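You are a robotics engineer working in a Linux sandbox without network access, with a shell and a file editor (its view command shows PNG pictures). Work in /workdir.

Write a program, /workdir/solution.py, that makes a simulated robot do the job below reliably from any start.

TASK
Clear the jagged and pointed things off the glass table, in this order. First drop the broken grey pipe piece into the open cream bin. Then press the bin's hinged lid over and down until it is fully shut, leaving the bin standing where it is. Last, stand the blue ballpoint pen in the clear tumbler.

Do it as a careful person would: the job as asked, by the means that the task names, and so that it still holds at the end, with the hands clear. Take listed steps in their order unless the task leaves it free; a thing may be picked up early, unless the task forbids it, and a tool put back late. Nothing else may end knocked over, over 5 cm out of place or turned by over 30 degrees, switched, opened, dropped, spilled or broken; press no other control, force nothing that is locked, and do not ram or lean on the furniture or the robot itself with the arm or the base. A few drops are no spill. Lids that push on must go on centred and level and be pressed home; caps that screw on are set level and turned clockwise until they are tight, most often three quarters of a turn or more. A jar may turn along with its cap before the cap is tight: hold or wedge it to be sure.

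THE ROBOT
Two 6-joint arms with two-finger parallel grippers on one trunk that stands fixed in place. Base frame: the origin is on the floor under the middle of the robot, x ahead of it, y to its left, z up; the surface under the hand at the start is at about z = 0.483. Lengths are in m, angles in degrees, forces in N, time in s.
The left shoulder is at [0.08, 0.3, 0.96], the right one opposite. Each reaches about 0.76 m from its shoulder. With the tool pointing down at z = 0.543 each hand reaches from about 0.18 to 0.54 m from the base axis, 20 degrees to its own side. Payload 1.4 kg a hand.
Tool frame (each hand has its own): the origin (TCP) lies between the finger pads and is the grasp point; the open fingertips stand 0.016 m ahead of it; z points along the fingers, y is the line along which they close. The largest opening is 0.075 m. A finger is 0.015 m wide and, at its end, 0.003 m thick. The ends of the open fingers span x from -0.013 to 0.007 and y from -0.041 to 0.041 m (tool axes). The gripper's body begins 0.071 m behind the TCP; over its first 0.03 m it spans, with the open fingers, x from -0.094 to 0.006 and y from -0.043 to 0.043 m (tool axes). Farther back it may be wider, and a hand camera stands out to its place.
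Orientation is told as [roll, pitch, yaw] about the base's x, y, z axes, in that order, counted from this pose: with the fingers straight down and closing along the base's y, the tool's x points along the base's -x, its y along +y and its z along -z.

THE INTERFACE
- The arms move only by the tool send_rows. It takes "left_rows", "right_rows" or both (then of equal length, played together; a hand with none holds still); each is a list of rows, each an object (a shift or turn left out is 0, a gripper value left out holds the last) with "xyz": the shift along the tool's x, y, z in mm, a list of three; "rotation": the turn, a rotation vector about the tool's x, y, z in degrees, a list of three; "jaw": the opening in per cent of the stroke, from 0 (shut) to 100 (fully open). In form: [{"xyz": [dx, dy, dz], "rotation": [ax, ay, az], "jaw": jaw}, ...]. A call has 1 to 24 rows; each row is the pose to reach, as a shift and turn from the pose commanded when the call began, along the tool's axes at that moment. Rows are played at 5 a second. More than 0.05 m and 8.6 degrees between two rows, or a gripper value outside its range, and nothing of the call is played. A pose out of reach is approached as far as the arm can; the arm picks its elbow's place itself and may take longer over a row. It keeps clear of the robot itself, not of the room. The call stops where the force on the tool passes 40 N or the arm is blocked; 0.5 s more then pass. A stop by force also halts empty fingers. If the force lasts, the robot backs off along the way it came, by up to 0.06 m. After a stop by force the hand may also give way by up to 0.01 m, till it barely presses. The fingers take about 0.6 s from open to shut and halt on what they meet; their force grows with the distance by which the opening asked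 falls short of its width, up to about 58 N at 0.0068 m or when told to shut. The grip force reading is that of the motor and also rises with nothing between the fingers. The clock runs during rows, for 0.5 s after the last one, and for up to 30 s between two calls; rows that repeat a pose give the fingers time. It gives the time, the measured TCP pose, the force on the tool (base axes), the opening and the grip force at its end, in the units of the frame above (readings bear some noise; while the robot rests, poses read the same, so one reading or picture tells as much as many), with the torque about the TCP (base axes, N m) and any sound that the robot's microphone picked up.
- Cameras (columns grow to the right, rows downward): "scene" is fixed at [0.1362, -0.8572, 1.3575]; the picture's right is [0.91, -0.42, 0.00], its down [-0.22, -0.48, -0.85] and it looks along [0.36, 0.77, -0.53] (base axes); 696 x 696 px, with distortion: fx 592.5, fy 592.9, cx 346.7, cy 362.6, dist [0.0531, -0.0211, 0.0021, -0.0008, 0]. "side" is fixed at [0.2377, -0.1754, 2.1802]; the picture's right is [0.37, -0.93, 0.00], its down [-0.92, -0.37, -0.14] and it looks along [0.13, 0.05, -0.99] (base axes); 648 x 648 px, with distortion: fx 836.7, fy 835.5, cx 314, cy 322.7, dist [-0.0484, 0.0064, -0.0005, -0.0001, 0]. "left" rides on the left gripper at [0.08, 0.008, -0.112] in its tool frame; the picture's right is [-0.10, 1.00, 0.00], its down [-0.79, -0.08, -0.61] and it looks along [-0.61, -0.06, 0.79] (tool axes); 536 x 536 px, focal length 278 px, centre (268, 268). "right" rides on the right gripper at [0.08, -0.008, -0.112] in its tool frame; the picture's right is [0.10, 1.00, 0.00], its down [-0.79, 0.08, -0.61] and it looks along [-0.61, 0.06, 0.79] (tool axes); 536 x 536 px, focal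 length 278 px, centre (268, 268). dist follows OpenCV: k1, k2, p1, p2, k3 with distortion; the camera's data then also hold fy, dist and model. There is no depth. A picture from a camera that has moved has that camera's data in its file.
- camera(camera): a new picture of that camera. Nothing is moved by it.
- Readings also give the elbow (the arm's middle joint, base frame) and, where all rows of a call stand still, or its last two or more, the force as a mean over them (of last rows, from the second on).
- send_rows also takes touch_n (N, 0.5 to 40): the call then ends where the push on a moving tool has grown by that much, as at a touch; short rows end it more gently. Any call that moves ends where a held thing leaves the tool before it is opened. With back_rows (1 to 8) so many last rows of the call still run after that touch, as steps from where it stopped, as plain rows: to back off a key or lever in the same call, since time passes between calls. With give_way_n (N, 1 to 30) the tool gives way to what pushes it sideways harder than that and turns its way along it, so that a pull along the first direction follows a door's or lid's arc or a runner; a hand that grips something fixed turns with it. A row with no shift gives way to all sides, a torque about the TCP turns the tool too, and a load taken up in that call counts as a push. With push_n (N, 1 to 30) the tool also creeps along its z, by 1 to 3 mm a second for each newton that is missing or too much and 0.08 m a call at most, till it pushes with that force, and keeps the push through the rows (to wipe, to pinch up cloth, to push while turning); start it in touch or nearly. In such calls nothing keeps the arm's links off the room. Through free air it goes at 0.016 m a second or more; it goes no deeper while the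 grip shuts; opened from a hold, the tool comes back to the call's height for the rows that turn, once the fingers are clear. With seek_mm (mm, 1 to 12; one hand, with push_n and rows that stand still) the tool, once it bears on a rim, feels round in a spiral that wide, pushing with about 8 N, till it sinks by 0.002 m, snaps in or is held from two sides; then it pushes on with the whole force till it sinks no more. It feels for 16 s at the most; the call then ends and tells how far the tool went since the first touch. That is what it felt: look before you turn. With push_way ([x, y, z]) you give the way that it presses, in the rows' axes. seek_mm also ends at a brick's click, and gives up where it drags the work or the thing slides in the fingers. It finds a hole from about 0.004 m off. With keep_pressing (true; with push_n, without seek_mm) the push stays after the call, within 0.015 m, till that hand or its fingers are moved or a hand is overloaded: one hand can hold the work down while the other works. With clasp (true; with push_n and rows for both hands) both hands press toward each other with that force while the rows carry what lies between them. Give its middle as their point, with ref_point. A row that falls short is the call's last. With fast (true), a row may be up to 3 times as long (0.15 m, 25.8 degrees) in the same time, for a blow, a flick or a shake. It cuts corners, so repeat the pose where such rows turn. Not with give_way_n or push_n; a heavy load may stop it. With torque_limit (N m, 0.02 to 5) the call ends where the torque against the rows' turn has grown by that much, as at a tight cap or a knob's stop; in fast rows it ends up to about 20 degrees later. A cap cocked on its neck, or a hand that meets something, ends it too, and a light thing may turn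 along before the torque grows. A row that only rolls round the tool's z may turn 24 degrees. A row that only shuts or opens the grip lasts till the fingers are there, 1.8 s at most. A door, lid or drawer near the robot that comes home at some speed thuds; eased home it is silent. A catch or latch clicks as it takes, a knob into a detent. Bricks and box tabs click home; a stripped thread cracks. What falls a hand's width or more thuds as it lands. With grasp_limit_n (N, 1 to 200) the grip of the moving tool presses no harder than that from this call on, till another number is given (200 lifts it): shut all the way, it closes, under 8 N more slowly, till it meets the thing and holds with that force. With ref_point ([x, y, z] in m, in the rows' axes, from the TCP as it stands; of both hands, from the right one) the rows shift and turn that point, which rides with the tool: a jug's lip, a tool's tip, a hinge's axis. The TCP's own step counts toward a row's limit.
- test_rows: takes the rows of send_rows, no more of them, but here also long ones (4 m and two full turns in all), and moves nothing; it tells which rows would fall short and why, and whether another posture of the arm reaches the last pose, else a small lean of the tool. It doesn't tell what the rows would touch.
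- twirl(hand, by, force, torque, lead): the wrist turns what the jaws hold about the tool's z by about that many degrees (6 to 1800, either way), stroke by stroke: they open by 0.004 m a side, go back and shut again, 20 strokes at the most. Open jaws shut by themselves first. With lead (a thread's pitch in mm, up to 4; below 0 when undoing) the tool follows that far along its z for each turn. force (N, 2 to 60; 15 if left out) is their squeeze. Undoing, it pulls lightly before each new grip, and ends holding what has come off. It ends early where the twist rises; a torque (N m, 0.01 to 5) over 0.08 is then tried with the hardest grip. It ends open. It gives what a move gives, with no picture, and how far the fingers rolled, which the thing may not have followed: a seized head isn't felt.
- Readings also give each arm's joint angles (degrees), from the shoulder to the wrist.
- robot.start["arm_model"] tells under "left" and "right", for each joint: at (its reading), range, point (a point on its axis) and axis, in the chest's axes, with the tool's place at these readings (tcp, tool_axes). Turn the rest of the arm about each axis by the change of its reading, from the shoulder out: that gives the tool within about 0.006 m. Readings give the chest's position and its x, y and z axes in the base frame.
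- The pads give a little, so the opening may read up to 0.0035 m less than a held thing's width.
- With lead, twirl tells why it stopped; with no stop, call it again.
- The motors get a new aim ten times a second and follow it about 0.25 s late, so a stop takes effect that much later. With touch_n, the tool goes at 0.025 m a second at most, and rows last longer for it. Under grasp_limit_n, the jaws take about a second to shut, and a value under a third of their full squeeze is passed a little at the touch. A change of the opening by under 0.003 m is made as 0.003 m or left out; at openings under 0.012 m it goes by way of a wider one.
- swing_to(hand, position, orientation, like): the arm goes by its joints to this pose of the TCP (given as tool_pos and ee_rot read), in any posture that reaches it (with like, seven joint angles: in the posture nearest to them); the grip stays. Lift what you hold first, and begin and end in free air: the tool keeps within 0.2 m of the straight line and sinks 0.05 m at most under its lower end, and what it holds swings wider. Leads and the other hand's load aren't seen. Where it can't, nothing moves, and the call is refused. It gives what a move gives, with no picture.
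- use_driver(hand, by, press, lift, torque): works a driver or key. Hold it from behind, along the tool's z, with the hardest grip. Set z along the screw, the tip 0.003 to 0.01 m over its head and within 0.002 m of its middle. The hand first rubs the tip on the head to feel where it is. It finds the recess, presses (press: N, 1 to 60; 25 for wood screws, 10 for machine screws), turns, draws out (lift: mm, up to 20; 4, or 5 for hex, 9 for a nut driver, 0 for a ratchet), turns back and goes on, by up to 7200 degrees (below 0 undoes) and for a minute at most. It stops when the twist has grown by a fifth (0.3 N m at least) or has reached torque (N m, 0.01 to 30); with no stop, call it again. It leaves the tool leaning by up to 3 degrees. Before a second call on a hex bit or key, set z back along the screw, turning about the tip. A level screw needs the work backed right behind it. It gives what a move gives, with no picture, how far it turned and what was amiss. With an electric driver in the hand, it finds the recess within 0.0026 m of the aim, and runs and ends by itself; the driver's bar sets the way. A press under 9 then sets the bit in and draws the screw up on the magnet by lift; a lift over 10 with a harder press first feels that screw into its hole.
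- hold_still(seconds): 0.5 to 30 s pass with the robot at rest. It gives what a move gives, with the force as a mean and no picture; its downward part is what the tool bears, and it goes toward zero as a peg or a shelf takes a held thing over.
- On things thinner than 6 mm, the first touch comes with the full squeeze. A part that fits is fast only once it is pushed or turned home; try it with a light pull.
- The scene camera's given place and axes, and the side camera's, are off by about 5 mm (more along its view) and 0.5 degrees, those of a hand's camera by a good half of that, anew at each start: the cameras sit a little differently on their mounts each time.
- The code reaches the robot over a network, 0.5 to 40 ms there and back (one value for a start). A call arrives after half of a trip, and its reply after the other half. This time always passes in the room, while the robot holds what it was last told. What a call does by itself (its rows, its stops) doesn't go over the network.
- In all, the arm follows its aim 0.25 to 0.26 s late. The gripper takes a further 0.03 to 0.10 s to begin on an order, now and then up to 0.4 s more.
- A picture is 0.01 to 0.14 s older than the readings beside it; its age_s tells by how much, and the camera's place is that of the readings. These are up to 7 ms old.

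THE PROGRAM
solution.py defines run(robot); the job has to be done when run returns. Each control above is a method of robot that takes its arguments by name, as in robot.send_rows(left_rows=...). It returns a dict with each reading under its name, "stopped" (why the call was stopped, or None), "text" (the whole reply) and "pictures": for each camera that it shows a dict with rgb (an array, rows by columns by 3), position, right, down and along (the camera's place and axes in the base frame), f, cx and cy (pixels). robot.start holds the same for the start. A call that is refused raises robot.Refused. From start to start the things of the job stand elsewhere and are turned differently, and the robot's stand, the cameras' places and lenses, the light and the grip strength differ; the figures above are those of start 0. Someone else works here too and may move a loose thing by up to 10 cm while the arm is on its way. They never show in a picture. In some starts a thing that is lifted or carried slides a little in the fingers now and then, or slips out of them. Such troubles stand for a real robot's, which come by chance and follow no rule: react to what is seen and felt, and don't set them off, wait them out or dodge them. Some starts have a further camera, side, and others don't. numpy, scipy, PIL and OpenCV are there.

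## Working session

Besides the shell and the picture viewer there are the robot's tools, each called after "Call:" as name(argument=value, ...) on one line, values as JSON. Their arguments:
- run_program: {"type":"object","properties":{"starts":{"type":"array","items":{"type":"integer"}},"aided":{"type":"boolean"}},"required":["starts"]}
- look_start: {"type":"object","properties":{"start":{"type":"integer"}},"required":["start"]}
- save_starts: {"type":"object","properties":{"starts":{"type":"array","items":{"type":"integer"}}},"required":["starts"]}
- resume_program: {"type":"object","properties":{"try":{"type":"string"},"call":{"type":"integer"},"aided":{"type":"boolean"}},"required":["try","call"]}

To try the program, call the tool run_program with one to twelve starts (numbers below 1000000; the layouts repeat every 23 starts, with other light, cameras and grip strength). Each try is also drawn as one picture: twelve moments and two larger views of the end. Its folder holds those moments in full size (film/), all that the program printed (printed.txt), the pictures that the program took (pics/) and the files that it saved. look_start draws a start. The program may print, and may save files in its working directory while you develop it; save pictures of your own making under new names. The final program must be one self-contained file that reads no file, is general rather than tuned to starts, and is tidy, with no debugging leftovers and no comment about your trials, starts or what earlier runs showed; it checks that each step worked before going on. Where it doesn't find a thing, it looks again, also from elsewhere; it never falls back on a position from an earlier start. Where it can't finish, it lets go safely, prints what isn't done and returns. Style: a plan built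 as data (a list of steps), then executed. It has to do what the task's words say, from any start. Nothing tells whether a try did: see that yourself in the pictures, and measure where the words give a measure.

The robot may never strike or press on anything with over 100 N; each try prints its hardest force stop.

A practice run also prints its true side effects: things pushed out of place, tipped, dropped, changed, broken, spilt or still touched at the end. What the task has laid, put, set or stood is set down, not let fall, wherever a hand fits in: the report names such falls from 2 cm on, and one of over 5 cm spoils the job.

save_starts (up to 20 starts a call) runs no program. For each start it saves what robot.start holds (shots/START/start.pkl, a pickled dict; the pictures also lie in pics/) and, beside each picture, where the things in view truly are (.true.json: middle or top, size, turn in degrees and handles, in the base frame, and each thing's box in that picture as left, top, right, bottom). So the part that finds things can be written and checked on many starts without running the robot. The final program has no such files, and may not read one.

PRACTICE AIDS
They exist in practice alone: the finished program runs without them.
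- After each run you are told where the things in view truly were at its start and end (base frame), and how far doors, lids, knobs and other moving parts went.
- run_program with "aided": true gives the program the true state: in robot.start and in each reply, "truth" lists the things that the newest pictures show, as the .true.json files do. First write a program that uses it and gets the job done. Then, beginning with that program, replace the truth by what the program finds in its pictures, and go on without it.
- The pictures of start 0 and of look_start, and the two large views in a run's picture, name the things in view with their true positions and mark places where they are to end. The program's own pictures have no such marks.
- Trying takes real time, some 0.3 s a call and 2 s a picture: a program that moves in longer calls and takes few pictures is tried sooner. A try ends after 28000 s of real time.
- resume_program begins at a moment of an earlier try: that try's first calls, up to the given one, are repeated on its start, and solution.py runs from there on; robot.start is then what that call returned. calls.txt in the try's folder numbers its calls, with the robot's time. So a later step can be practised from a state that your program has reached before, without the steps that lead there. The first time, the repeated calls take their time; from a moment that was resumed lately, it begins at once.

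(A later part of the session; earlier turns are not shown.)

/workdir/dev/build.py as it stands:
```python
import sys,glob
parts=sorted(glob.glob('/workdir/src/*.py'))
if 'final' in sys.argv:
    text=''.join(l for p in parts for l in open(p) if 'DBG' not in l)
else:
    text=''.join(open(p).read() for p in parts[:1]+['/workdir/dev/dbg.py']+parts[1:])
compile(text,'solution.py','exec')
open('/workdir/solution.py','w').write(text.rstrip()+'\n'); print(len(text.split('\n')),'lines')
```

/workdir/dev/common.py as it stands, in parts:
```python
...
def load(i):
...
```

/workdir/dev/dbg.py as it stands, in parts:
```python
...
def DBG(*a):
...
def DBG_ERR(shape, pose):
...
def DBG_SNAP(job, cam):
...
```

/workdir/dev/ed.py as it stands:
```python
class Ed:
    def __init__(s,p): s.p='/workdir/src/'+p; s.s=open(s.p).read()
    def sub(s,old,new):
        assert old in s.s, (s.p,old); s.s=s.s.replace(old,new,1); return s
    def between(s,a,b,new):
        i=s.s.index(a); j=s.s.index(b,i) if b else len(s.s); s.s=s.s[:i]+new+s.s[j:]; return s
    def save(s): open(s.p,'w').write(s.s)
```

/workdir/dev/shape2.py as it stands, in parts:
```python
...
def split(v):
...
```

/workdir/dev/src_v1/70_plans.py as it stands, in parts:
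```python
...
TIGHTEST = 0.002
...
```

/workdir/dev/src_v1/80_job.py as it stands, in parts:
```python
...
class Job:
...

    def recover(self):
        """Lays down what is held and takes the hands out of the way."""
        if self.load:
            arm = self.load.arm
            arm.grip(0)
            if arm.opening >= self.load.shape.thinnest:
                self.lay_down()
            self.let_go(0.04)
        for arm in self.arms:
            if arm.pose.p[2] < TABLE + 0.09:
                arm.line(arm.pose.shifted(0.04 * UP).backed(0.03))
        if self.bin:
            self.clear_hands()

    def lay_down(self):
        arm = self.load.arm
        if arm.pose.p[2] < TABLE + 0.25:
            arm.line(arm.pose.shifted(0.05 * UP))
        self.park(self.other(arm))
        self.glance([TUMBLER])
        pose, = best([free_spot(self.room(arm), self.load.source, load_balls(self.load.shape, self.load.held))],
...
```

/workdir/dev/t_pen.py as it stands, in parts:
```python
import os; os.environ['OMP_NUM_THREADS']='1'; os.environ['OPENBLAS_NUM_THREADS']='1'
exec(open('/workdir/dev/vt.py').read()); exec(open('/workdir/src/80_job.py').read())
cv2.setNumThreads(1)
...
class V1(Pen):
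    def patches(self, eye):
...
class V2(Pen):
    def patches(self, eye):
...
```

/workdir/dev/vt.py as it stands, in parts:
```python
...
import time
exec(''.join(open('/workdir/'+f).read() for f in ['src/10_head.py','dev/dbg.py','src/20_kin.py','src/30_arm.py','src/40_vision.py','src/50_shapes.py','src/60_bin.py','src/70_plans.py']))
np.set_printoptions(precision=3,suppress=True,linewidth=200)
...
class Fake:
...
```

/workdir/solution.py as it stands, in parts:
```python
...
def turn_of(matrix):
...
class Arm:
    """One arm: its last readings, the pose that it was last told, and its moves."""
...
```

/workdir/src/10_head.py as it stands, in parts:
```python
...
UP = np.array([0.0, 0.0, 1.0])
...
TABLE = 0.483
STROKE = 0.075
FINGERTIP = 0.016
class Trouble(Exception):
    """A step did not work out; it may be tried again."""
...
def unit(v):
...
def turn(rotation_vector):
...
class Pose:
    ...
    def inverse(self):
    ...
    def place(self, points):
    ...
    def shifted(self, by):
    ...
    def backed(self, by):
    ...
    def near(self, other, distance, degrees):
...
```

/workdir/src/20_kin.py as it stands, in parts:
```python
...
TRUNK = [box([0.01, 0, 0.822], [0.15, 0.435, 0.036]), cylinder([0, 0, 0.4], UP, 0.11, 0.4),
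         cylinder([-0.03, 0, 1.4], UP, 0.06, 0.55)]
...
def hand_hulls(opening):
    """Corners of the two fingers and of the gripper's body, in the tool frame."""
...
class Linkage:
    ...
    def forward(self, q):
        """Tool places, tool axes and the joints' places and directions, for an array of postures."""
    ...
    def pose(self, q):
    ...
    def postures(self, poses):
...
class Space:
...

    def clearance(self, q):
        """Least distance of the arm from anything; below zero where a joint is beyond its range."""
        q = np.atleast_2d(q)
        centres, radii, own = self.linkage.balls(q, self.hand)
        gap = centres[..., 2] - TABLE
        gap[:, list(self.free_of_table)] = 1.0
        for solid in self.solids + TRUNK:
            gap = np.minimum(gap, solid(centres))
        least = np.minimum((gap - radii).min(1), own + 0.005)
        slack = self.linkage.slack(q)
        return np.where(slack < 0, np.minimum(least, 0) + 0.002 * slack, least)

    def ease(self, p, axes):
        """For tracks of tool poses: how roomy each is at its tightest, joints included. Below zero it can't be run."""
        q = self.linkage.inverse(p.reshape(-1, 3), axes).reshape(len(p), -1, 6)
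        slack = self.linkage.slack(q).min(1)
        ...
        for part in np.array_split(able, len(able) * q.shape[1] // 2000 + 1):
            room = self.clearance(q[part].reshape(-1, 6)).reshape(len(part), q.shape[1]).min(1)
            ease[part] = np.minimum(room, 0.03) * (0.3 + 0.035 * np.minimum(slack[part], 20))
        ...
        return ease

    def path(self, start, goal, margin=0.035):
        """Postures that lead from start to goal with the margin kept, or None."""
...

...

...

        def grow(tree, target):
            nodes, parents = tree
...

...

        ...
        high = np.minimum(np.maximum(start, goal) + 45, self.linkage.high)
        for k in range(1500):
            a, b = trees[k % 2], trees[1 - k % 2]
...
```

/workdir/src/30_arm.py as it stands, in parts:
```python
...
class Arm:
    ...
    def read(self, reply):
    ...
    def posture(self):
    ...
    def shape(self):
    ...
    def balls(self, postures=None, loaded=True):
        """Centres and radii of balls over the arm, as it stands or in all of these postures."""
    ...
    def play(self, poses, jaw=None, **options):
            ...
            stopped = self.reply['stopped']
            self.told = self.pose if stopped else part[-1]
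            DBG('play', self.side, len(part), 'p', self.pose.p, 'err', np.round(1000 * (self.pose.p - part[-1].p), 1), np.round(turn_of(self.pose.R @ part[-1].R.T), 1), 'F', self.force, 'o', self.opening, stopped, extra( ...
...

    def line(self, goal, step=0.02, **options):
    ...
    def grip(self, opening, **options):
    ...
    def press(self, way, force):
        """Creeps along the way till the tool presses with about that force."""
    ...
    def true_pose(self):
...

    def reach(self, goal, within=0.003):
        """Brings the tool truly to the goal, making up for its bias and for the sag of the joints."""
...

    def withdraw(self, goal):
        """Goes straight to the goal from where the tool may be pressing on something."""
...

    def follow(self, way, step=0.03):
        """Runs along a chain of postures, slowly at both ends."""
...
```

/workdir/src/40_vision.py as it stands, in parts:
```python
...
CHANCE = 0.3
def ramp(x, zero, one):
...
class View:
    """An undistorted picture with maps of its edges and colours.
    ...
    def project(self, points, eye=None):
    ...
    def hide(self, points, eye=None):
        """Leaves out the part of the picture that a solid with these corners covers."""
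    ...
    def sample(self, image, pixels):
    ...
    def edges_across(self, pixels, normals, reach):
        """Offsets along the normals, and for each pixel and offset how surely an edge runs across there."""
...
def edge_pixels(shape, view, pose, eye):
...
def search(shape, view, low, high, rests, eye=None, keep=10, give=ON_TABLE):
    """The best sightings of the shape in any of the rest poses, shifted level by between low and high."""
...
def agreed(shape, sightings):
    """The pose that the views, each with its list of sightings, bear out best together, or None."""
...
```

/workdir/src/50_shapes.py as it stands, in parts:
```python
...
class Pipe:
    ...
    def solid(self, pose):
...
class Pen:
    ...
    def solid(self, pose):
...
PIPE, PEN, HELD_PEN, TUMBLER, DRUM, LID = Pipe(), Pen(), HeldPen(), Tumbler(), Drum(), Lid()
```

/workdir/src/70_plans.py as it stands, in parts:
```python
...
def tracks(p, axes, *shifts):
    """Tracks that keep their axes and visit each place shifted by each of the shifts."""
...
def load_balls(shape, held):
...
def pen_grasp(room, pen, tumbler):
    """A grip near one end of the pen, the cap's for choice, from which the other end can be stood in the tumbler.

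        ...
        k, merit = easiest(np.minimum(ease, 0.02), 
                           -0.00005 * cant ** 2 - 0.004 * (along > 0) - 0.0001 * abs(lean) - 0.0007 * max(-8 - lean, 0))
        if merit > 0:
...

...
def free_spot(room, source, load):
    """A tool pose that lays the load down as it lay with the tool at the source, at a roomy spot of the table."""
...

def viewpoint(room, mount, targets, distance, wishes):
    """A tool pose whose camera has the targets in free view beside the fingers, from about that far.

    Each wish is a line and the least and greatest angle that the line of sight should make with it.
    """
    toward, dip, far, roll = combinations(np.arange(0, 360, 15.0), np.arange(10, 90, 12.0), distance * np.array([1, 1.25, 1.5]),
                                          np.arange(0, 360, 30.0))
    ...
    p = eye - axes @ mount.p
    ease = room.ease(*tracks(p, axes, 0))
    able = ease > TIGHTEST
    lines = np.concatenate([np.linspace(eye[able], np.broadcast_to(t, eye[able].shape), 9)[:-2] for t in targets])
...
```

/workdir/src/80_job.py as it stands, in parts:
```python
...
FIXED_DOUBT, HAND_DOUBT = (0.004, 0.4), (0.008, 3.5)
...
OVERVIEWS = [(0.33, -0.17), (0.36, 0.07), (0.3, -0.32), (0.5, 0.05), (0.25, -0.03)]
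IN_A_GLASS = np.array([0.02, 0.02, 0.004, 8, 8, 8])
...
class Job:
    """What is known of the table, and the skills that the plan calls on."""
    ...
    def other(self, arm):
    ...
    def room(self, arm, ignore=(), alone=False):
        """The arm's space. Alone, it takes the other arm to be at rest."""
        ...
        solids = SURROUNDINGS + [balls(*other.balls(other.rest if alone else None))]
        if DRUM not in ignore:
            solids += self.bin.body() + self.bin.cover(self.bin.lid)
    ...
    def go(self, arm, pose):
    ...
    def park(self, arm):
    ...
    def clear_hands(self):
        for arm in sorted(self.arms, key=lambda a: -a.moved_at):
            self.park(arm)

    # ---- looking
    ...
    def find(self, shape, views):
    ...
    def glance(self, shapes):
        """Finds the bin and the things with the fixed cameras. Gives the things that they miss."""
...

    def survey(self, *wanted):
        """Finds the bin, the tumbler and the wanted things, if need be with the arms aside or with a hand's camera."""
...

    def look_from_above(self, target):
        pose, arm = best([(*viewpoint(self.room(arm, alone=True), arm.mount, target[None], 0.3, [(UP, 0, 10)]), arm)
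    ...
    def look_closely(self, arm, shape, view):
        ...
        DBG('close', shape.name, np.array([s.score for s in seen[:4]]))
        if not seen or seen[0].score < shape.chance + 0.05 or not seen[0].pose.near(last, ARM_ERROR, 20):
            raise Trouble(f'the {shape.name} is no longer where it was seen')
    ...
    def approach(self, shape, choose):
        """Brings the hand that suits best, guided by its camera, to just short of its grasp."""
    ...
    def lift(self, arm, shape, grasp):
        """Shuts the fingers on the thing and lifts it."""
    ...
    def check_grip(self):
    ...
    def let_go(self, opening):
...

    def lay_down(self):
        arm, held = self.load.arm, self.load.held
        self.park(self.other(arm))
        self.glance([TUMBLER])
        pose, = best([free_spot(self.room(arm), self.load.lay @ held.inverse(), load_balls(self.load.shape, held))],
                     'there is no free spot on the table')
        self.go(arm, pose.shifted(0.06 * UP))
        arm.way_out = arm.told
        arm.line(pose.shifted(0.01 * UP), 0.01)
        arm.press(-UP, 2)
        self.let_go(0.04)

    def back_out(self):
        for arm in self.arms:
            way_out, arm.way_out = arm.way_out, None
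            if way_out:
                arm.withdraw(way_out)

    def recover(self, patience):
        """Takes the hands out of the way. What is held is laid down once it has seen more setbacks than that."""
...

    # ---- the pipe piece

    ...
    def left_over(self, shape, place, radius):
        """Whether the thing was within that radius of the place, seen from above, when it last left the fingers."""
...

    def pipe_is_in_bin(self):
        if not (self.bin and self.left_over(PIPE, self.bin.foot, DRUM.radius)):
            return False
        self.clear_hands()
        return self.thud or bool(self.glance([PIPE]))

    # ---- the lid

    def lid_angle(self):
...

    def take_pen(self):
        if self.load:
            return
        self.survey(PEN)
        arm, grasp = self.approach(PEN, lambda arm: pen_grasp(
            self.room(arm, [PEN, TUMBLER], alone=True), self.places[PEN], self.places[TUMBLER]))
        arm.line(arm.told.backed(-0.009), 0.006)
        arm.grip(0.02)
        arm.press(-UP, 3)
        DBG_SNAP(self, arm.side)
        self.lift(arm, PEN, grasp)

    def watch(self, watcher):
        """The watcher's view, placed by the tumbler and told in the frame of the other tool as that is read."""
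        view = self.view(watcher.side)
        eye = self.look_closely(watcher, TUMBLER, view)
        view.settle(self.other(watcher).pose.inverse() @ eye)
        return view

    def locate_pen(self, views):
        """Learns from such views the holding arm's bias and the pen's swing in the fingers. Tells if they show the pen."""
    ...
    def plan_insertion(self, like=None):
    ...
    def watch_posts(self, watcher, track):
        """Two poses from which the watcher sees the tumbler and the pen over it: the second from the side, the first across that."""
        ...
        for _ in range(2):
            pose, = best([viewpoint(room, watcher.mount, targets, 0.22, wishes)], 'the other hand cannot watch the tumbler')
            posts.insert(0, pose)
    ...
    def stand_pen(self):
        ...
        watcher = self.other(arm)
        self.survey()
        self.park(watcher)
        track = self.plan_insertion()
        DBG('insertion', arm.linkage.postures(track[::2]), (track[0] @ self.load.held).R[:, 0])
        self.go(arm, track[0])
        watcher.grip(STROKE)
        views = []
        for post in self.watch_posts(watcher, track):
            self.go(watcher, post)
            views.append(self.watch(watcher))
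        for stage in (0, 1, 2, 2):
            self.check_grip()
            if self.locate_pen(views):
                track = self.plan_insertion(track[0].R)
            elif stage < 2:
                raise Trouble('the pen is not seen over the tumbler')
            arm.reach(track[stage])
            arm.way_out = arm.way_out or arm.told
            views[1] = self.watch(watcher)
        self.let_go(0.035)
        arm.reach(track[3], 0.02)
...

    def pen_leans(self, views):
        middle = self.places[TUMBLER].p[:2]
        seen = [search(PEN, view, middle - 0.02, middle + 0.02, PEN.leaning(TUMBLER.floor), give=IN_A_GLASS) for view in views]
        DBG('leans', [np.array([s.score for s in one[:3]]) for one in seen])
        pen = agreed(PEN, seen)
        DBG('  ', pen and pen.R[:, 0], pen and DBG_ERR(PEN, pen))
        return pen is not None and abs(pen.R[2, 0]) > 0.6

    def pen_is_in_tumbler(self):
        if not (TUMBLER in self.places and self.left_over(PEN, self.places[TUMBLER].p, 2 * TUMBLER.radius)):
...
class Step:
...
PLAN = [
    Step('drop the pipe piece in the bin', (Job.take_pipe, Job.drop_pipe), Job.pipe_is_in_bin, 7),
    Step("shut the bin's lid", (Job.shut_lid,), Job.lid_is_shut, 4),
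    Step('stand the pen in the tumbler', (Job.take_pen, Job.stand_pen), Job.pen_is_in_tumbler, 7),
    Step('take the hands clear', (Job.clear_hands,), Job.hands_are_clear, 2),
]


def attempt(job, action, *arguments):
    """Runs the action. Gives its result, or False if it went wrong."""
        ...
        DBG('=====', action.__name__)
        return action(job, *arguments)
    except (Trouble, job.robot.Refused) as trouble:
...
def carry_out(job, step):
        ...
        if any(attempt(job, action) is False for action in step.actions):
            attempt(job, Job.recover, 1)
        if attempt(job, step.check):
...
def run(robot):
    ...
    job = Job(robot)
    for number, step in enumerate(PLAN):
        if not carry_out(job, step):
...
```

```bash
cd /workdir; (VARS=v0,v1,v2 python dev/t_pen.py > dev/pen_out.txt 2>&1 &) ; sleep 3; python - <<'E'
import sys; sys.path.insert(0,'/workdir/dev')
from ed import Ed
e=Ed('20_kin.py')
e.between('    def clearance(self, q):','    def ease(self','''    def gaps(self, q):
        """For each posture, the arm's least distances from the table, from each solid and from itself."""
        centres, radii, own = self.linkage.balls(np.atleast_2d(q), self.hand)
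        height = centres[..., 2] - TABLE
        height[:, list(self.free_of_table)] = 1.0
        distances = [height] + [solid(centres) for solid in self.solids + TRUNK]
        return np.column_stack([(distance - radii).min(1) for distance in distances] + [own + 0.005])

''')
e.sub('room = self.clearance(q[part].reshape(-1, 6)).reshape(len(part), q.shape[1]).min(1)','room = self.gaps(q[part].reshape(-1, 6)).min(1).reshape(len(part), q.shape[1]).min(1)')
e.between('    def path(self','        def grow(tree','''    def path(self, start, goal):
        """Postures that lead from start to goal, or None. The margin kept shrinks only while no way turns up."""
        weight = np.array([1, 1, 1, 0.6, 0.5, 0.3])
        rng = np.random.default_rng(0)
        margins = np.interp(np.arange(1500), [250, 1200], [0.035, 0.012])
        margin, ends = margins[0], self.gaps([start, goal]) - 0.004

        def far(a, b):
            return np.linalg.norm((a - b) * weight, axis=-1)

        def free(a, b):
            q = np.linspace(a, b, int(far(a, b) / 1.2) + 2)
            need = np.minimum(*(gaps + 0.025 * margin * far(q, end)[:, None] for gaps, end in zip(ends, (start, goal))))
            return bool((self.gaps(q) >= np.minimum(need, margin)).all())

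''')
e.sub('for k in range(1500):','for k, margin in enumerate(margins):')
e.save()
e=Ed('30_arm.py')
e.sub("self.told = self.pose if stopped else part[-1]","self.told = self.pose if stopped or 'out of reach' in self.reply['text'] else part[-1]")
e.between('    def follow(self','        total = ','''    def follow(self, way, step=0.026):
        """Runs along a chain of postures, slowly at its ends and at its bends, which the arm would otherwise cut."""
        legs = [np.linspace(a, b, int(np.abs(b - a).max() * 4) + 1, endpoint=False) for a, b in zip(way, way[1:])]
        dense = np.vstack(legs + [way[-1]])
        p, axes, _ = self.linkage.forward(dense)
        turned = np.degrees(Rotation.from_matrix(axes[:-1].transpose(0, 2, 1) @ axes[1:]).magnitude())
        moves = np.diff(dense, axis=0)
        cost = np.maximum.reduce([np.linalg.norm(np.diff(p, axis=0), axis=1) / step, turned / (230 * step),
                                  np.abs(moves).max(1) / (230 * step)])
        cost[1:] += 2.5 * np.linalg.norm(np.diff(unit(moves + 1e-9), axis=0), axis=1)
''')
e.save()
E
sed -n '/def follow/,$p' src/30_arm.py
```

```text
    def follow(self, way, step=0.026):
        """Runs along a chain of postures, slowly at its ends and at its bends, which the arm would otherwise cut."""
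        legs = [np.linspace(a, b, int(np.abs(b - a).max() * 4) + 1, endpoint=False) for a, b in zip(way, way[1:])]
        dense = np.vstack(legs + [way[-1]])
        p, axes, _ = self.linkage.forward(dense)
        turned = np.degrees(Rotation.from_matrix(axes[:-1].transpose(0, 2, 1) @ axes[1:]).magnitude())
        moves = np.diff(dense, axis=0)
        cost = np.maximum.reduce([np.linalg.norm(np.diff(p, axis=0), axis=1) / step, turned / (230 * step),
                                  np.abs(moves).max(1) / (230 * step)])
        cost[1:] += 2.5 * np.linalg.norm(np.diff(unit(moves + 1e-9), axis=0), axis=1)
        total = np.r_[0, np.cumsum(cost)]
        n = math.ceil(total[-1]) + 1
        marks = (np.r_[np.arange(n - 1) + 0.5, n - 1] / max(n - 1, 1)) * total[-1] if n > 1 else total[-1:]
        picks = np.minimum(np.searchsorted(total, marks), len(dense) - 1)
        self.bias, self.way_out = NO_BIAS, None
        self.play([Pose(p[k], axes[k]) for k in picks])
        if not self.pose.near(Pose(p[-1], axes[-1]), 0.04, 15):
            raise Trouble(f'the {self.side} arm fell short')
```

```bash
cd /workdir; python - <<'E'
import glob,re,numpy as np
def nums(t): return np.array([float(x) for x in t.replace('[',' ').replace(']',' ').split()])
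for f in sorted(glob.glob('runs/01[4-6]_*/log.txt')):
    L=open(f).read().split('\n'); out=[]
    for i,l in enumerate(L):
        if l.startswith('  moved'): te=nums(re.findall(r'\[([^]]*)\]',l)[3]); mv=nums(re.findall(r'\[([^]]*)\]',l)[0])
        if l.startswith('  pen'):
            m=re.findall(r'\[([^]]*)\]',l); e=nums(m[2]); e[:2]-=(te-mv)[:2]
            out.append('%.2f %.2f (%d %d %d)'%(*nums(m[0]),*e))
    print(f[9:16],' | '.join(out))
E
```

```text
start0/ 0.57 0.65 (1 0 0) | 0.57 0.62 (1 2 1) | 0.58 0.57 (2 0 4) | 0.50 0.57 (3 2 -1)
start4/ 0.74 0.73 (0 0 -6) | 0.74 0.73 (0 0 -5) | 0.75 0.71 (1 -1 -6) | 0.76 0.48 (3 1 0)
start5/ 0.59 0.78 (0 5 -9) | 0.58 0.69 (2 6 -10) | 0.57 0.58 (0 6 -14) | 0.56 0.46 (1 6 -12)
start6/ 0.75 0.75 (-3 6 -7) | 0.76 0.77 (-2 4 -3) | 0.76 0.66 (-3 5 -6) | 0.76 0.67 (-1 5 -6)
start7/ 0.55 0.72 (2 6 -13) | 0.55 0.70 (2 6 -12) | 0.55 0.61 (2 4 -9) | 0.55 0.55 (2 3 -9)
start8/ 0.66 0.72 (0 -3 -7) | 0.67 0.78 (2 -3 -5) | 0.64 0.67 (0 -3 -8) | 0.65 0.65 (1 -4 -9)
start10 0.74 0.80 (0 0 -2) | 0.75 0.80 (-2 -3 -5) | 0.66 0.80 (-1 -4 -4) | 0.71 0.75 (-1 -2 -3)
start11 
start12 0.55 0.78 (4 0 -4) | 0.60 0.78 (5 0 -2) | 0.55 0.65 (3 1 -5) | 0.52 0.43 (6 10 -28)
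start13 0.66 0.73 (4 -2 -5) | 0.64 0.76 (2 -1 -5) | 0.68 0.62 (6 -8 1) | 0.65 0.59 (6 -5 0)
start14 0.69 0.64 (6 -4 -2) | 0.67 0.66 (4 -2 -4) | 0.68 0.61 (3 0 -3) | 0.65 0.55 (4 -3 -1)
start15 0.71 0.74 (1 -3 -2) | 0.71 0.73 (1 -4 -1) | 0.72 0.66 (2 -9 3) | 0.78 0.58 (3 -26 21) | 0.63 0.62 (0 -3 -3) | 0.66 0.66 (0 -3 -5) | 0.64 0.59 (2 -1 -5) | 0.58 0.49 (3 7 -14)
start9/ 0.70 0.67 (-1 0 -3) | 0.70 0.64 (-1 -2 0) | 0.71 0.58 (0 0 -3) | 0.70 0.47 (1 1 -6)
start16 
start17 0.75 0.71 (0 -3 3) | 0.75 0.71 (0 2 -1) | 0.75 0.69 (0 8 -2) | 0.75 0.56 (0 0 1)
start18 0.54 0.68 (0 2 -7) | 0.52 0.66 (0 5 -10) | 0.51 0.51 (0 2 -7) | 0.53 0.44 (1 5 -10)
start19 0.64 0.65 (-4 -3 -6) | 0.60 0.65 (-4 -4 -7) | 0.66 0.63 (-2 -4 -5) | 0.67 0.54 (0 -1 -1)
start20 0.51 0.76 (-1 2 -3) | 0.52 0.76 (-1 3 -3) | 0.52 0.78 (-1 5 -6) | 0.51 0.75 (-1 8 -13)
start21 0.40 0.55 (-1 0 -1) | 0.42 0.58 (0 0 -2) | 0.42 0.45 (0 2 -1) | 0.42 0.32 (2 3 -9)
start22 0.56 0.73 (0 2 -3) | 0.56 0.70 (1 -4 -5) | 0.56 0.68 (0 -4 -7) | 0.56 0.60 (0 -8 -11)
```

```bash
cd /workdir; python - <<'E'
import sys; sys.path.insert(0,'/workdir/dev')
from ed import Ed
e=Ed('80_job.py')
e.sub('''        for arm in sorted(self.arms, key=lambda a: -a.moved_at):
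            self.park(arm)
''','''        """Parks the empty hands; what is held stays over the table."""
        for arm in sorted(self.arms, key=lambda a: -a.moved_at):
            if not (self.load and self.load.arm is arm):
                self.park(arm)
''')
e.between('    def survey(self','    def look_from_above','''    def seek(self, *wanted):
        """Looks for the things, if need be with the arms aside or with a hand's camera. Gives those that don't turn up."""
        missing = self.glance(wanted)
        if not self.bin:
            for arm in self.arms:
                arm.follow([arm.posture, np.r_[arm.posture[0], arm.rest[1:]], arm.rest])
        elif missing:
            self.clear_hands()
        missing = missing and self.glance(missing)
        if not self.bin:
            raise Trouble('the bin is not in sight')
        for spot in OVERVIEWS:
            if missing:
                arm = self.look_from_above(np.array([*spot, TABLE]))
                view = self.view(arm.side)
                missing = [shape for shape in missing if not self.find(shape, [view])]
        return missing

    def survey(self, shape):
        """Finds the bin, the tumbler and the thing."""
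        missing = self.seek(TUMBLER, shape)
        if missing:
            raise Trouble(' and '.join(f'the {thing.name}' for thing in missing) + ' could not be found')

''')
e.sub('seen[0].score < shape.chance + 0.05','seen[0].score < shape.close_by')
e.between('    def pipe_is_in_bin','    # ---- the lid','''    def pipe_is_in_bin(self):
        """Whether it fell at the bin's mouth and was heard to land in it, or else is nowhere on the table."""
        if not (self.bin and self.left_over(PIPE, self.bin.foot, DRUM.radius + 0.05)):
            return False
        self.clear_hands()
        return self.thud or bool(self.seek(PIPE))

''')
e.between('    def take_pen(self','    def watch(self','''    def take_pen(self):
        if self.load:
            return
        self.survey(PEN)
        arm, grasp = self.approach(PEN, lambda arm: pen_grasp(
            self.room(arm, [PEN, TUMBLER], alone=True), self.places[PEN], self.places[TUMBLER]))
        arm.line(arm.told.backed(-0.009), 0.006)
        arm.grip(0.02)
        beyond = arm.feel_table()
        DBG('beyond', 1000 * beyond)
        if np.linalg.norm(beyond) > 0.007:
            goal = arm.true_pose.shifted(beyond + 0.008 * UP)
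            arm.withdraw(arm.pose.shifted(0.015 * UP))
            arm.reach(goal)
            arm.feel_table()
        DBG_SNAP(self, arm.side)
        self.lift(arm, PEN, grasp)

''')
e.between('        self.survey()\n','        self.let_go(0.035)','''        self.park(watcher)
        self.glance([TUMBLER])
        track = self.plan_insertion()
        DBG('insertion', arm.linkage.postures(track[::2]), (track[0] @ self.load.held).R[:, 0])
        self.go(arm, track[0])
        watcher.grip(STROKE)
        across, beside = self.watch_posts(watcher, track)
        self.go(watcher, across)
        first_view = self.watch(watcher)
        self.go(watcher, beside)
        for stage in range(3):
            self.check_grip()
            if self.locate_pen([first_view, self.watch(watcher)]):
                track = self.plan_insertion(track[0].R)
            elif stage < 2:
                raise Trouble('the pen is not seen over the tumbler')
            arm.reach(track[stage], 0.004)
            arm.way_out = arm.way_out or arm.told
''')
e.between('    def pen_leans','    def pen_is_in_tumbler','''    def pen_leans(self, views):
        middle = self.places[TUMBLER].p[:2]
        seen = [search(STOOD_PEN, view, middle - 0.02, middle + 0.02, STOOD_PEN.rests, give=IN_A_GLASS) for view in views]
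        DBG('leans', [np.array([s.score for s in one[:3]]) for one in seen])
        pen = agreed(STOOD_PEN, seen)
        DBG('  ', pen and pen.R[:, 0], pen and DBG_ERR(PEN, pen))
        return pen is not None and abs(pen.R[2, 0]) > 0.6

''')
e.save()
e=Ed('30_arm.py')
e.sub('''    def reach(self''','''    def feel_table(self):
        """Sets the fingertips on the table. As the camera misjudged its distance, so it did that of what lies there.

        Gives how far along the table that lies beyond where it was seen.
        """
        self.press(-UP, 3)
        tool = self.true_pose
        tips = tool.place([(x, side * self.opening / 2, FINGERTIP) for x in (-0.005, 0.005) for side in (-1, 1)])
        sight = tips.mean(0) - (tool @ self.mount).p
        return (sight / sight[2] - UP) * (tips[:, 2].min() + 0.002 - TABLE)

    def reach(self''')
e.save()
e=Ed('70_plans.py')
e.sub("    ease = room.ease(*tracks(p, axes, 0))\n    able = ease > TIGHTEST","    ease = room.ease(*tracks(p, axes, 0)) - 0.008\n    able = ease > TIGHTEST")
e.sub('0.0007 * max(-8 - lean, 0)','0.0005 * max(-8 - lean, 0)')
e.save()
E
cat dev/pen_out.txt; grep -n 'room = self.room(watcher' -A3 src/80_job.py
```

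```text
372:        room = self.room(watcher, [TUMBLER])
373-        room.solids.append(balls(*arm.balls(arm.linkage.postures(track), loaded=False)))
374-        targets = np.array([tumbler.p, tumbler.p + TUMBLER.height * UP, pen.p, track[0].p])
375-        posts, wishes = [], [(track[0].R[:, 1], 0, 30), (UP, 60, 90)]
```

```bash
cd /workdir; python - <<'E'
import sys; sys.path.insert(0,'/workdir/dev')
from ed import Ed
e=Ed('80_job.py')
e.sub("        if DRUM not in ignore:","        if self.bin and DRUM not in ignore:")
e.between('    def lay_down(self','    def back_out','''    def lay_down(self):
        """Lays what is held at a roomy spot of the table, or else back where it lay."""
        arm, held = self.load.arm, self.load.held
        self.park(self.other(arm))
        self.glance([TUMBLER])
        source = self.load.lay @ held.inverse()
        merit, pose = free_spot(self.room(arm), source, load_balls(self.load.shape, held))
        pose = pose if merit > 0 else source
        self.go(arm, pose.shifted(0.06 * UP))
        arm.way_out = arm.told
        arm.line(pose.shifted(0.01 * UP), 0.01)
        arm.press(-UP, 2)
        self.let_go(0.04)
        self.back_out()

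''')
e.between('    def recover(self','    # ---- the pipe piece','''    def recover(self):
        """Takes the hands out of the way after a setback. What is held is laid down at its second one, to be taken anew."""
        for arm in self.arms:
            if np.abs(arm.posture - arm.rest).max() > 10:
                arm.shunned.append(arm.posture)
        if self.load and self.load.arm.opening < self.load.shape.thinnest:
            self.let_go(0.04)
        self.back_out()
        if self.load:
            self.load.setbacks += 1
            if self.load.setbacks > 1:
                self.lay_down()
        self.clear_hands()

    def wind_up(self):
        if self.load:
            self.lay_down()
        self.clear_hands()

''')
e.sub("viewpoint(room, watcher.mount, targets, 0.22, wishes)], 'the other hand cannot watch the tumbler')","viewpoint(room, watcher.mount, targets, 0.22, wishes, [TUMBLER.solid(tumbler)])],\n                         'the other hand cannot watch the tumbler')")
e.sub("""    Step('take the hands clear', (Job.clear_hands,), Job.hands_are_clear, 2),
]
""","""]
WIND_UP = Step('empty the hands and take them clear', (Job.wind_up,), Job.hands_are_clear, 3)
""")
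e.sub("def attempt(job, action, *arguments):","def attempt(job, action):").sub("action(job, *arguments)","action(job)").sub("attempt(job, Job.recover, 1)","attempt(job, Job.recover)")
e.between("    for number, step in enumerate(PLAN)",None,'''    undone = list(itertools.dropwhile(lambda step: carry_out(job, step), PLAN))
    if not carry_out(job, WIND_UP):
        undone.append(WIND_UP)
    print('Not done: ' + '; '.join(step.name for step in undone) + '.' if undone else 'The job is done.')
''')
e.save()
e=Ed('70_plans.py')
e.sub("def viewpoint(room, mount, targets, distance, wishes):","def viewpoint(room, mount, targets, distance, wishes, glass=()):")
e.sub("    Each wish is a line and the least and greatest angle that the line of sight should make with it.\n","    Each wish is a line and the least and greatest angle that the line of sight should make with it.\n    The glass solids are in the way of the arm, but not of the view.\n")
e.sub("    ease = room.ease(*tracks(p, axes, 0)) - 0.008\n","    ease = replace(room, solids=[*room.solids, *glass]).ease(*tracks(p, axes, 0)) - 0.008\n")
e.save()
E
sleep 420; cat dev/pen_out.txt
```

```text
(no output)
```

```bash
cd /workdir; sed -i 's/shape.close_by/shape.close_by/' src/80_job.py; python dev/build.py; cat >> solution.py <<'E'

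def run(robot):
    arm = Arm(robot, 'left')
    for base in ([-50, 75, 0, 75, 10, 0], [-30, 110, 0, 30, 0, 0], [-45, 100, 0, 60, 20, 40]):
        for elbow in (8, 12, 16, 20, 24, 28, 32):
            q = np.array(base, float); q[2] = elbow; q[1] -= elbow / 2
            way = np.linspace(arm.posture, q, 9)[1:]
            steps = [arm.told.inverse() @ arm.linkage.pose(x) for x in way]
            r = robot.test_rows(left_rows=[{'xyz': (1000 * s.p).tolist(), 'rotation': turn_of(s.R).tolist()} for s in steps])
            print(base[0], elbow, r['text'][:110].replace('\n', ' '))
E
```

```text
1714 lines
```

Call:
run_program(starts=[9], aided=true)

```text
start 9: the program ran to its end; ended at 1 s after 21 calls; force stops 0; side effects: none; picture: runs/018_start9/film.png
truly, at the start (base frame, m): broken pipe piece middle [0.329, -0.123, 0.51], turned 96.0 degrees; bin top [0.55, -0.23, 0.507], turned 180.0 degrees; pedal bin lid middle [0.55, -0.378, 0.957], turned to 94.0 degrees (shut 0.0, open 94.0); ballpoint pen middle [0.437, 0.046, 0.488], turned -93.0 degrees; tumbler top [0.36, 0.008, 0.495], turned -89.0 degrees; mobile phone middle [0.564, 0.383, 0.584], turned 160.0 degrees; pedal bin middle [0.55, -0.23, 0.656], turned 180.0 degrees
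truly, at the end (base frame, m): broken pipe piece middle [0.329, -0.123, 0.51], turned 96.0 degrees; bin top [0.55, -0.23, 0.507], turned 180.0 degrees; pedal bin lid middle [0.55, -0.378, 0.957], turned to 94.0 degrees (shut 0.0, open 94.0); ballpoint pen middle [0.437, 0.046, 0.488], turned -93.0 degrees; tumbler top [0.36, 0.008, 0.495], turned -89.0 degrees; mobile phone middle [0.564, 0.383, 0.584], turned 160.0 degrees; pedal bin middle [0.55, -0.23, 0.656], turned 180.0 degrees
truly, parts that move: pedal bin lid turns from 0 (shut) to 94 (open) degrees: 94 at the start, 94 to 94 on the way, 94 at the end
-50 8 every row is in reach
-50 12 every row is in reach
-50 16 every row is in reach
-50 20 every row is in reach
-50 24 every row is in reach
-50 28 every row is in reach
-50 32 every row is in reach
-30 8 every row is in reach
-30 12 every row is in reach
-30 16 every row is in reach
-30 20 every row is in reach
-30 24 every row is in reach
-30 28 every row is in reach
-30 32 every row is in reach
-45 8 every row is in reach
-45 12 every row is in reach
-45 16 every row is in reach
-45 20 every row is in reach
-45 24 every row is in reach
-45 28 every row is in reach
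-45 32 every row is in reach
```

```bash
cd /workdir; python dev/build.py; for i in $(seq 56); do [ -s dev/pen_out.txt ] && break; sleep 10; done; cat dev/pen_out.txt
```

```text
1714 lines
```

```bash
cd /workdir; ps aux --sort=-%cpu | head -5 | cut -c1-150; for i in $(seq 56); do [ -s dev/pen_out.txt ] && break; sleep 10; done; cat dev/pen_out.txt
```

```text
USER       PID %CPU %MEM    VSZ   RSS TTY      STAT START   TIME COMMAND
root      2891  0.3  0.0      0     0 ?        I    19:13   0:22 [kdamond.0]
v0
  scene true [0.75 0.92 0.93 0.94 0.95] false [0.55 0.58 0.61 0.68 0.71] shifted [0.46 0.53] wrong first 0
  side true [0.87 0.89 0.91 0.93 0.94] false [0.55 0.56 0.56 0.58 0.59] shifted [0.43 0.46] wrong first 0
   0.71/0.49 0.62/0.52 | 0.69/0.53 0.57/0.51 | 0.60/0.52 | 0.31/0.44 | 0.47/0.50 | 0.59/0.54 | 0.00/0.23 | 0.53/0.49 | 0.00/0.29 | 0.25/0.29 | 0.42/0.35 | 0.85/0.57 0.91/0.59
v1
  scene true [0.75 0.92 0.93 0.94 0.95] false [0.55 0.58 0.62 0.68 0.71] shifted [0.47 0.53] wrong first 0
  side true [0.87 0.89 0.91 0.93 0.94] false [0.55 0.56 0.56 0.58 0.59] shifted [0.44 0.46] wrong first 0
   0.88/0.49 0.84/0.52 | 0.89/0.53 0.82/0.51 | 0.83/0.52 | 0.56/0.49 | 0.78/0.53 | 0.82/0.54 | 0.00/0.23 | 0.83/0.49 | 0.00/0.29 | 0.25/0.29 | 0.42/0.35 | 0.85/0.57 0.91/0.60
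v2
  scene true [0.71 0.88 0.9  0.92 0.93] false [0.53 0.54 0.57 0.58 0.58] shifted [0.46 0.52] wrong first 0
  side true [0.85 0.87 0.89 0.91 0.92] false [0.53 0.53 0.54 0.56 0.57] shifted [0.43 0.46] wrong first 0
   0.87/0.48 0.83/0.43 | 0.88/0.48 0.81/0.42 | 0.77/0.42 | 0.56/0.49 | 0.63/0.52 | 0.74/0.40 | 0.00/0.21 | 0.83/0.31 | 0.00/0.27 | 0.20/0.28 | 0.42/0.35 | 0.79/0.51 0.89/0.53
```

```bash
cd /workdir; rm -f dev/m?.jpg; R=runs/016_start16/pics; python dev/mont.py dev/m1.jpg 3 440 $R/140_right.png $R/146_left.png $R/152_right.png $R/157_left.png $R/159_left.png $R/174_right.png; python - <<'E'
import pickle,sys
sys.path.insert(0,'dev'); exec(open('dev/vt.py').read())
items,res=pickle.load(open('dev/pen_res.pkl','rb'))
print([(it[0],round(r['v1'][0][1],2)) for it,r in zip(items,res) if not it[1] and r['v1'][0][1]>0.61])
print([(it[0],round(r['v1'][0][0],2)) for it,r in zip(items,res) if not it[1] and r['v1'][0][0]<0.85])
E
```

```text
[(1, np.float64(0.62)), (5, np.float64(0.68)), (6, np.float64(0.66)), (22, np.float64(0.65)), (106, np.float64(0.7)), (114, np.float64(0.63)), (120, np.float64(0.71))]
[(7, 0), (19, np.float64(0.73)), (111, 0), (1031, 0)]
```

View /workdir/dev/m1.jpg

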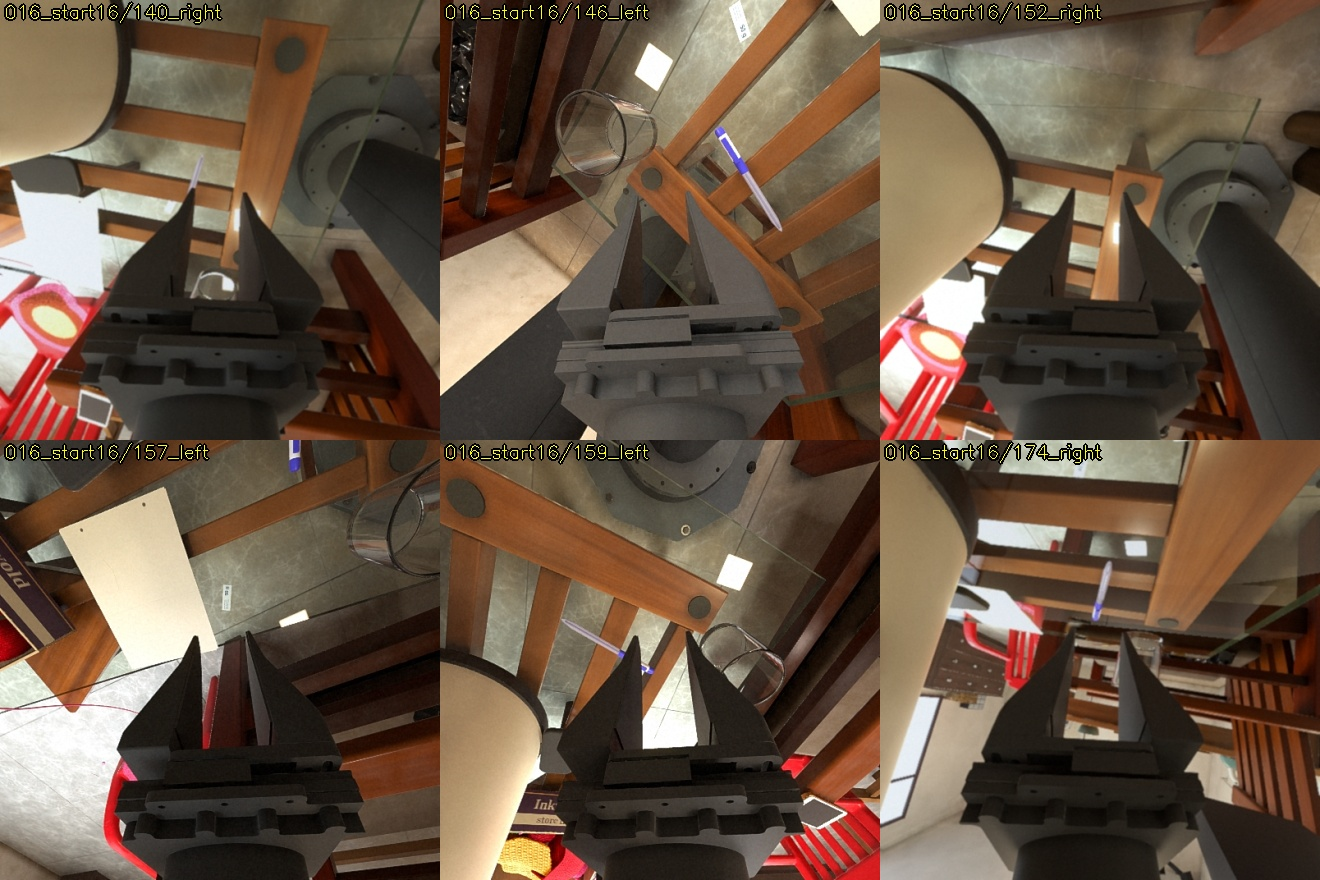

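```bash
cd /workdir; cat > dev/t_pipe_parts.py <<'E'
exec(open('/workdir/dev/vt.py').read()); exec(open('/workdir/src/80_job.py').read())
import re
def pic(path):
    d=json.load(open(path+'.json')); d['rgb']=cv2.imread(path+'.png')[...,::-1]; return d
def parts(shape,view,s):
    pose,eye=s.pose,s.eye
    _, pixels, normals = edge_pixels(shape, view, pose, eye)
    blurred = max(1.0, shape.blur * view.focal[0] / np.linalg.norm(pose.p - eye.p))
    offsets, sure = view.edges_across(pixels, normals, math.ceil(2 * blurred))
    found = (sure * ramp(np.abs(offsets), 2 * blurred, blurred)).max(1)
    out=[shape.edge_weight * np.mean((found - CHANCE) * view.sample(view.clear, pixels)), np.mean(view.sample(view.clear, pixels))]
    for name, weight, points in shape.patches(pose.inverse().place(eye.p)):
        pixels = view.project(pose.place(points), eye)
        out.append(weight * np.mean(view.sample(view.maps[name], pixels) * view.sample(view.clear, pixels)))
    return np.array(out)
s,T=load(10); job=Job(Fake(s))
fs=sorted(glob.glob('runs/015_start10/pics/*.png'))
print([os.path.basename(f)[:-4] for f in fs][:34]) if 0 else 0
import os
for f in fs:
    n=int(os.path.basename(f)[:3]); cam=f.split('_')[-1][:-4]
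    if not 28<n<74: continue
    fixed=cam in('scene','side'); v=View(pic(f[:-4]),FIXED_DOUBT if fixed else HAND_DOUBT)
    if not fixed:
        a=job.arms[1]
        for c in hand_hulls(0.04): v.hide((v.eye@a.mount.inverse()).place(c))
    c=np.array([0.278,-0.079]); seen=search(PIPE,v,c-0.045,c+0.045,[r for r in PIPE.rests if r.near(Pose(r.p,turn(-134*UP)@turn([0,154,0])),9,20)])
    print(n,cam,round(seen[0].score,2),parts(PIPE,v,seen[0]))
E
python dev/t_pipe_parts.py
```

```text
29 side -0.34 [-0.061  1.    -0.047 -0.236]
37 right -0.14 [ 0.067  0.612 -0.163 -0.031]
44 scene -0.22 [-0.134  1.    -0.021 -0.062]
45 side -0.37 [-0.082  1.    -0.048 -0.24 ]
49 right -0.19 [ 0.071  0.773 -0.    -0.253]
52 right -0.15 [ 0.137  0.625 -0.    -0.284]
56 scene -0.21 [-0.124  1.    -0.021 -0.067]
57 side -0.46 [-0.082  1.    -0.122 -0.254]
63 right -0.14 [-0.07   0.907 -0.053 -0.   ]
65 right -0.18 [ 0.09   0.949 -0.048 -0.212]
67 right -0.19 [ 0.122  0.801 -0.025 -0.278]
70 right -0.0 [ 0.113  0.705 -0.034 -0.068]
```

```bash
cd /workdir; sed -i 's/turn(-134\*UP)/turn(46*UP)/' dev/t_pipe_parts.py; python dev/t_pipe_parts.py
```

```text
29 side 0.45 [ 0.779  1.    -0.014 -0.319]
37 right 0.23 [ 0.7    0.926 -0.028 -0.429]
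44 scene 0.63 [ 0.824  1.    -0.004 -0.188]
45 side 0.45 [ 0.784  1.    -0.014 -0.321]
49 right 0.32 [ 0.788  0.977 -0.015 -0.442]
52 right 0.27 [ 0.709  0.926 -0.015 -0.411]
56 scene 0.62 [ 0.812  1.    -0.003 -0.19 ]
57 side 0.45 [ 0.781  1.    -0.014 -0.321]
63 right 0.3 [ 0.699  0.981 -0.013 -0.38 ]
65 right 0.31 [ 0.704  0.963 -0.004 -0.389]
67 right 0.31 [ 0.788  0.939 -0.004 -0.466]
70 right 0.27 [ 0.656  0.816 -0.    -0.378]
```

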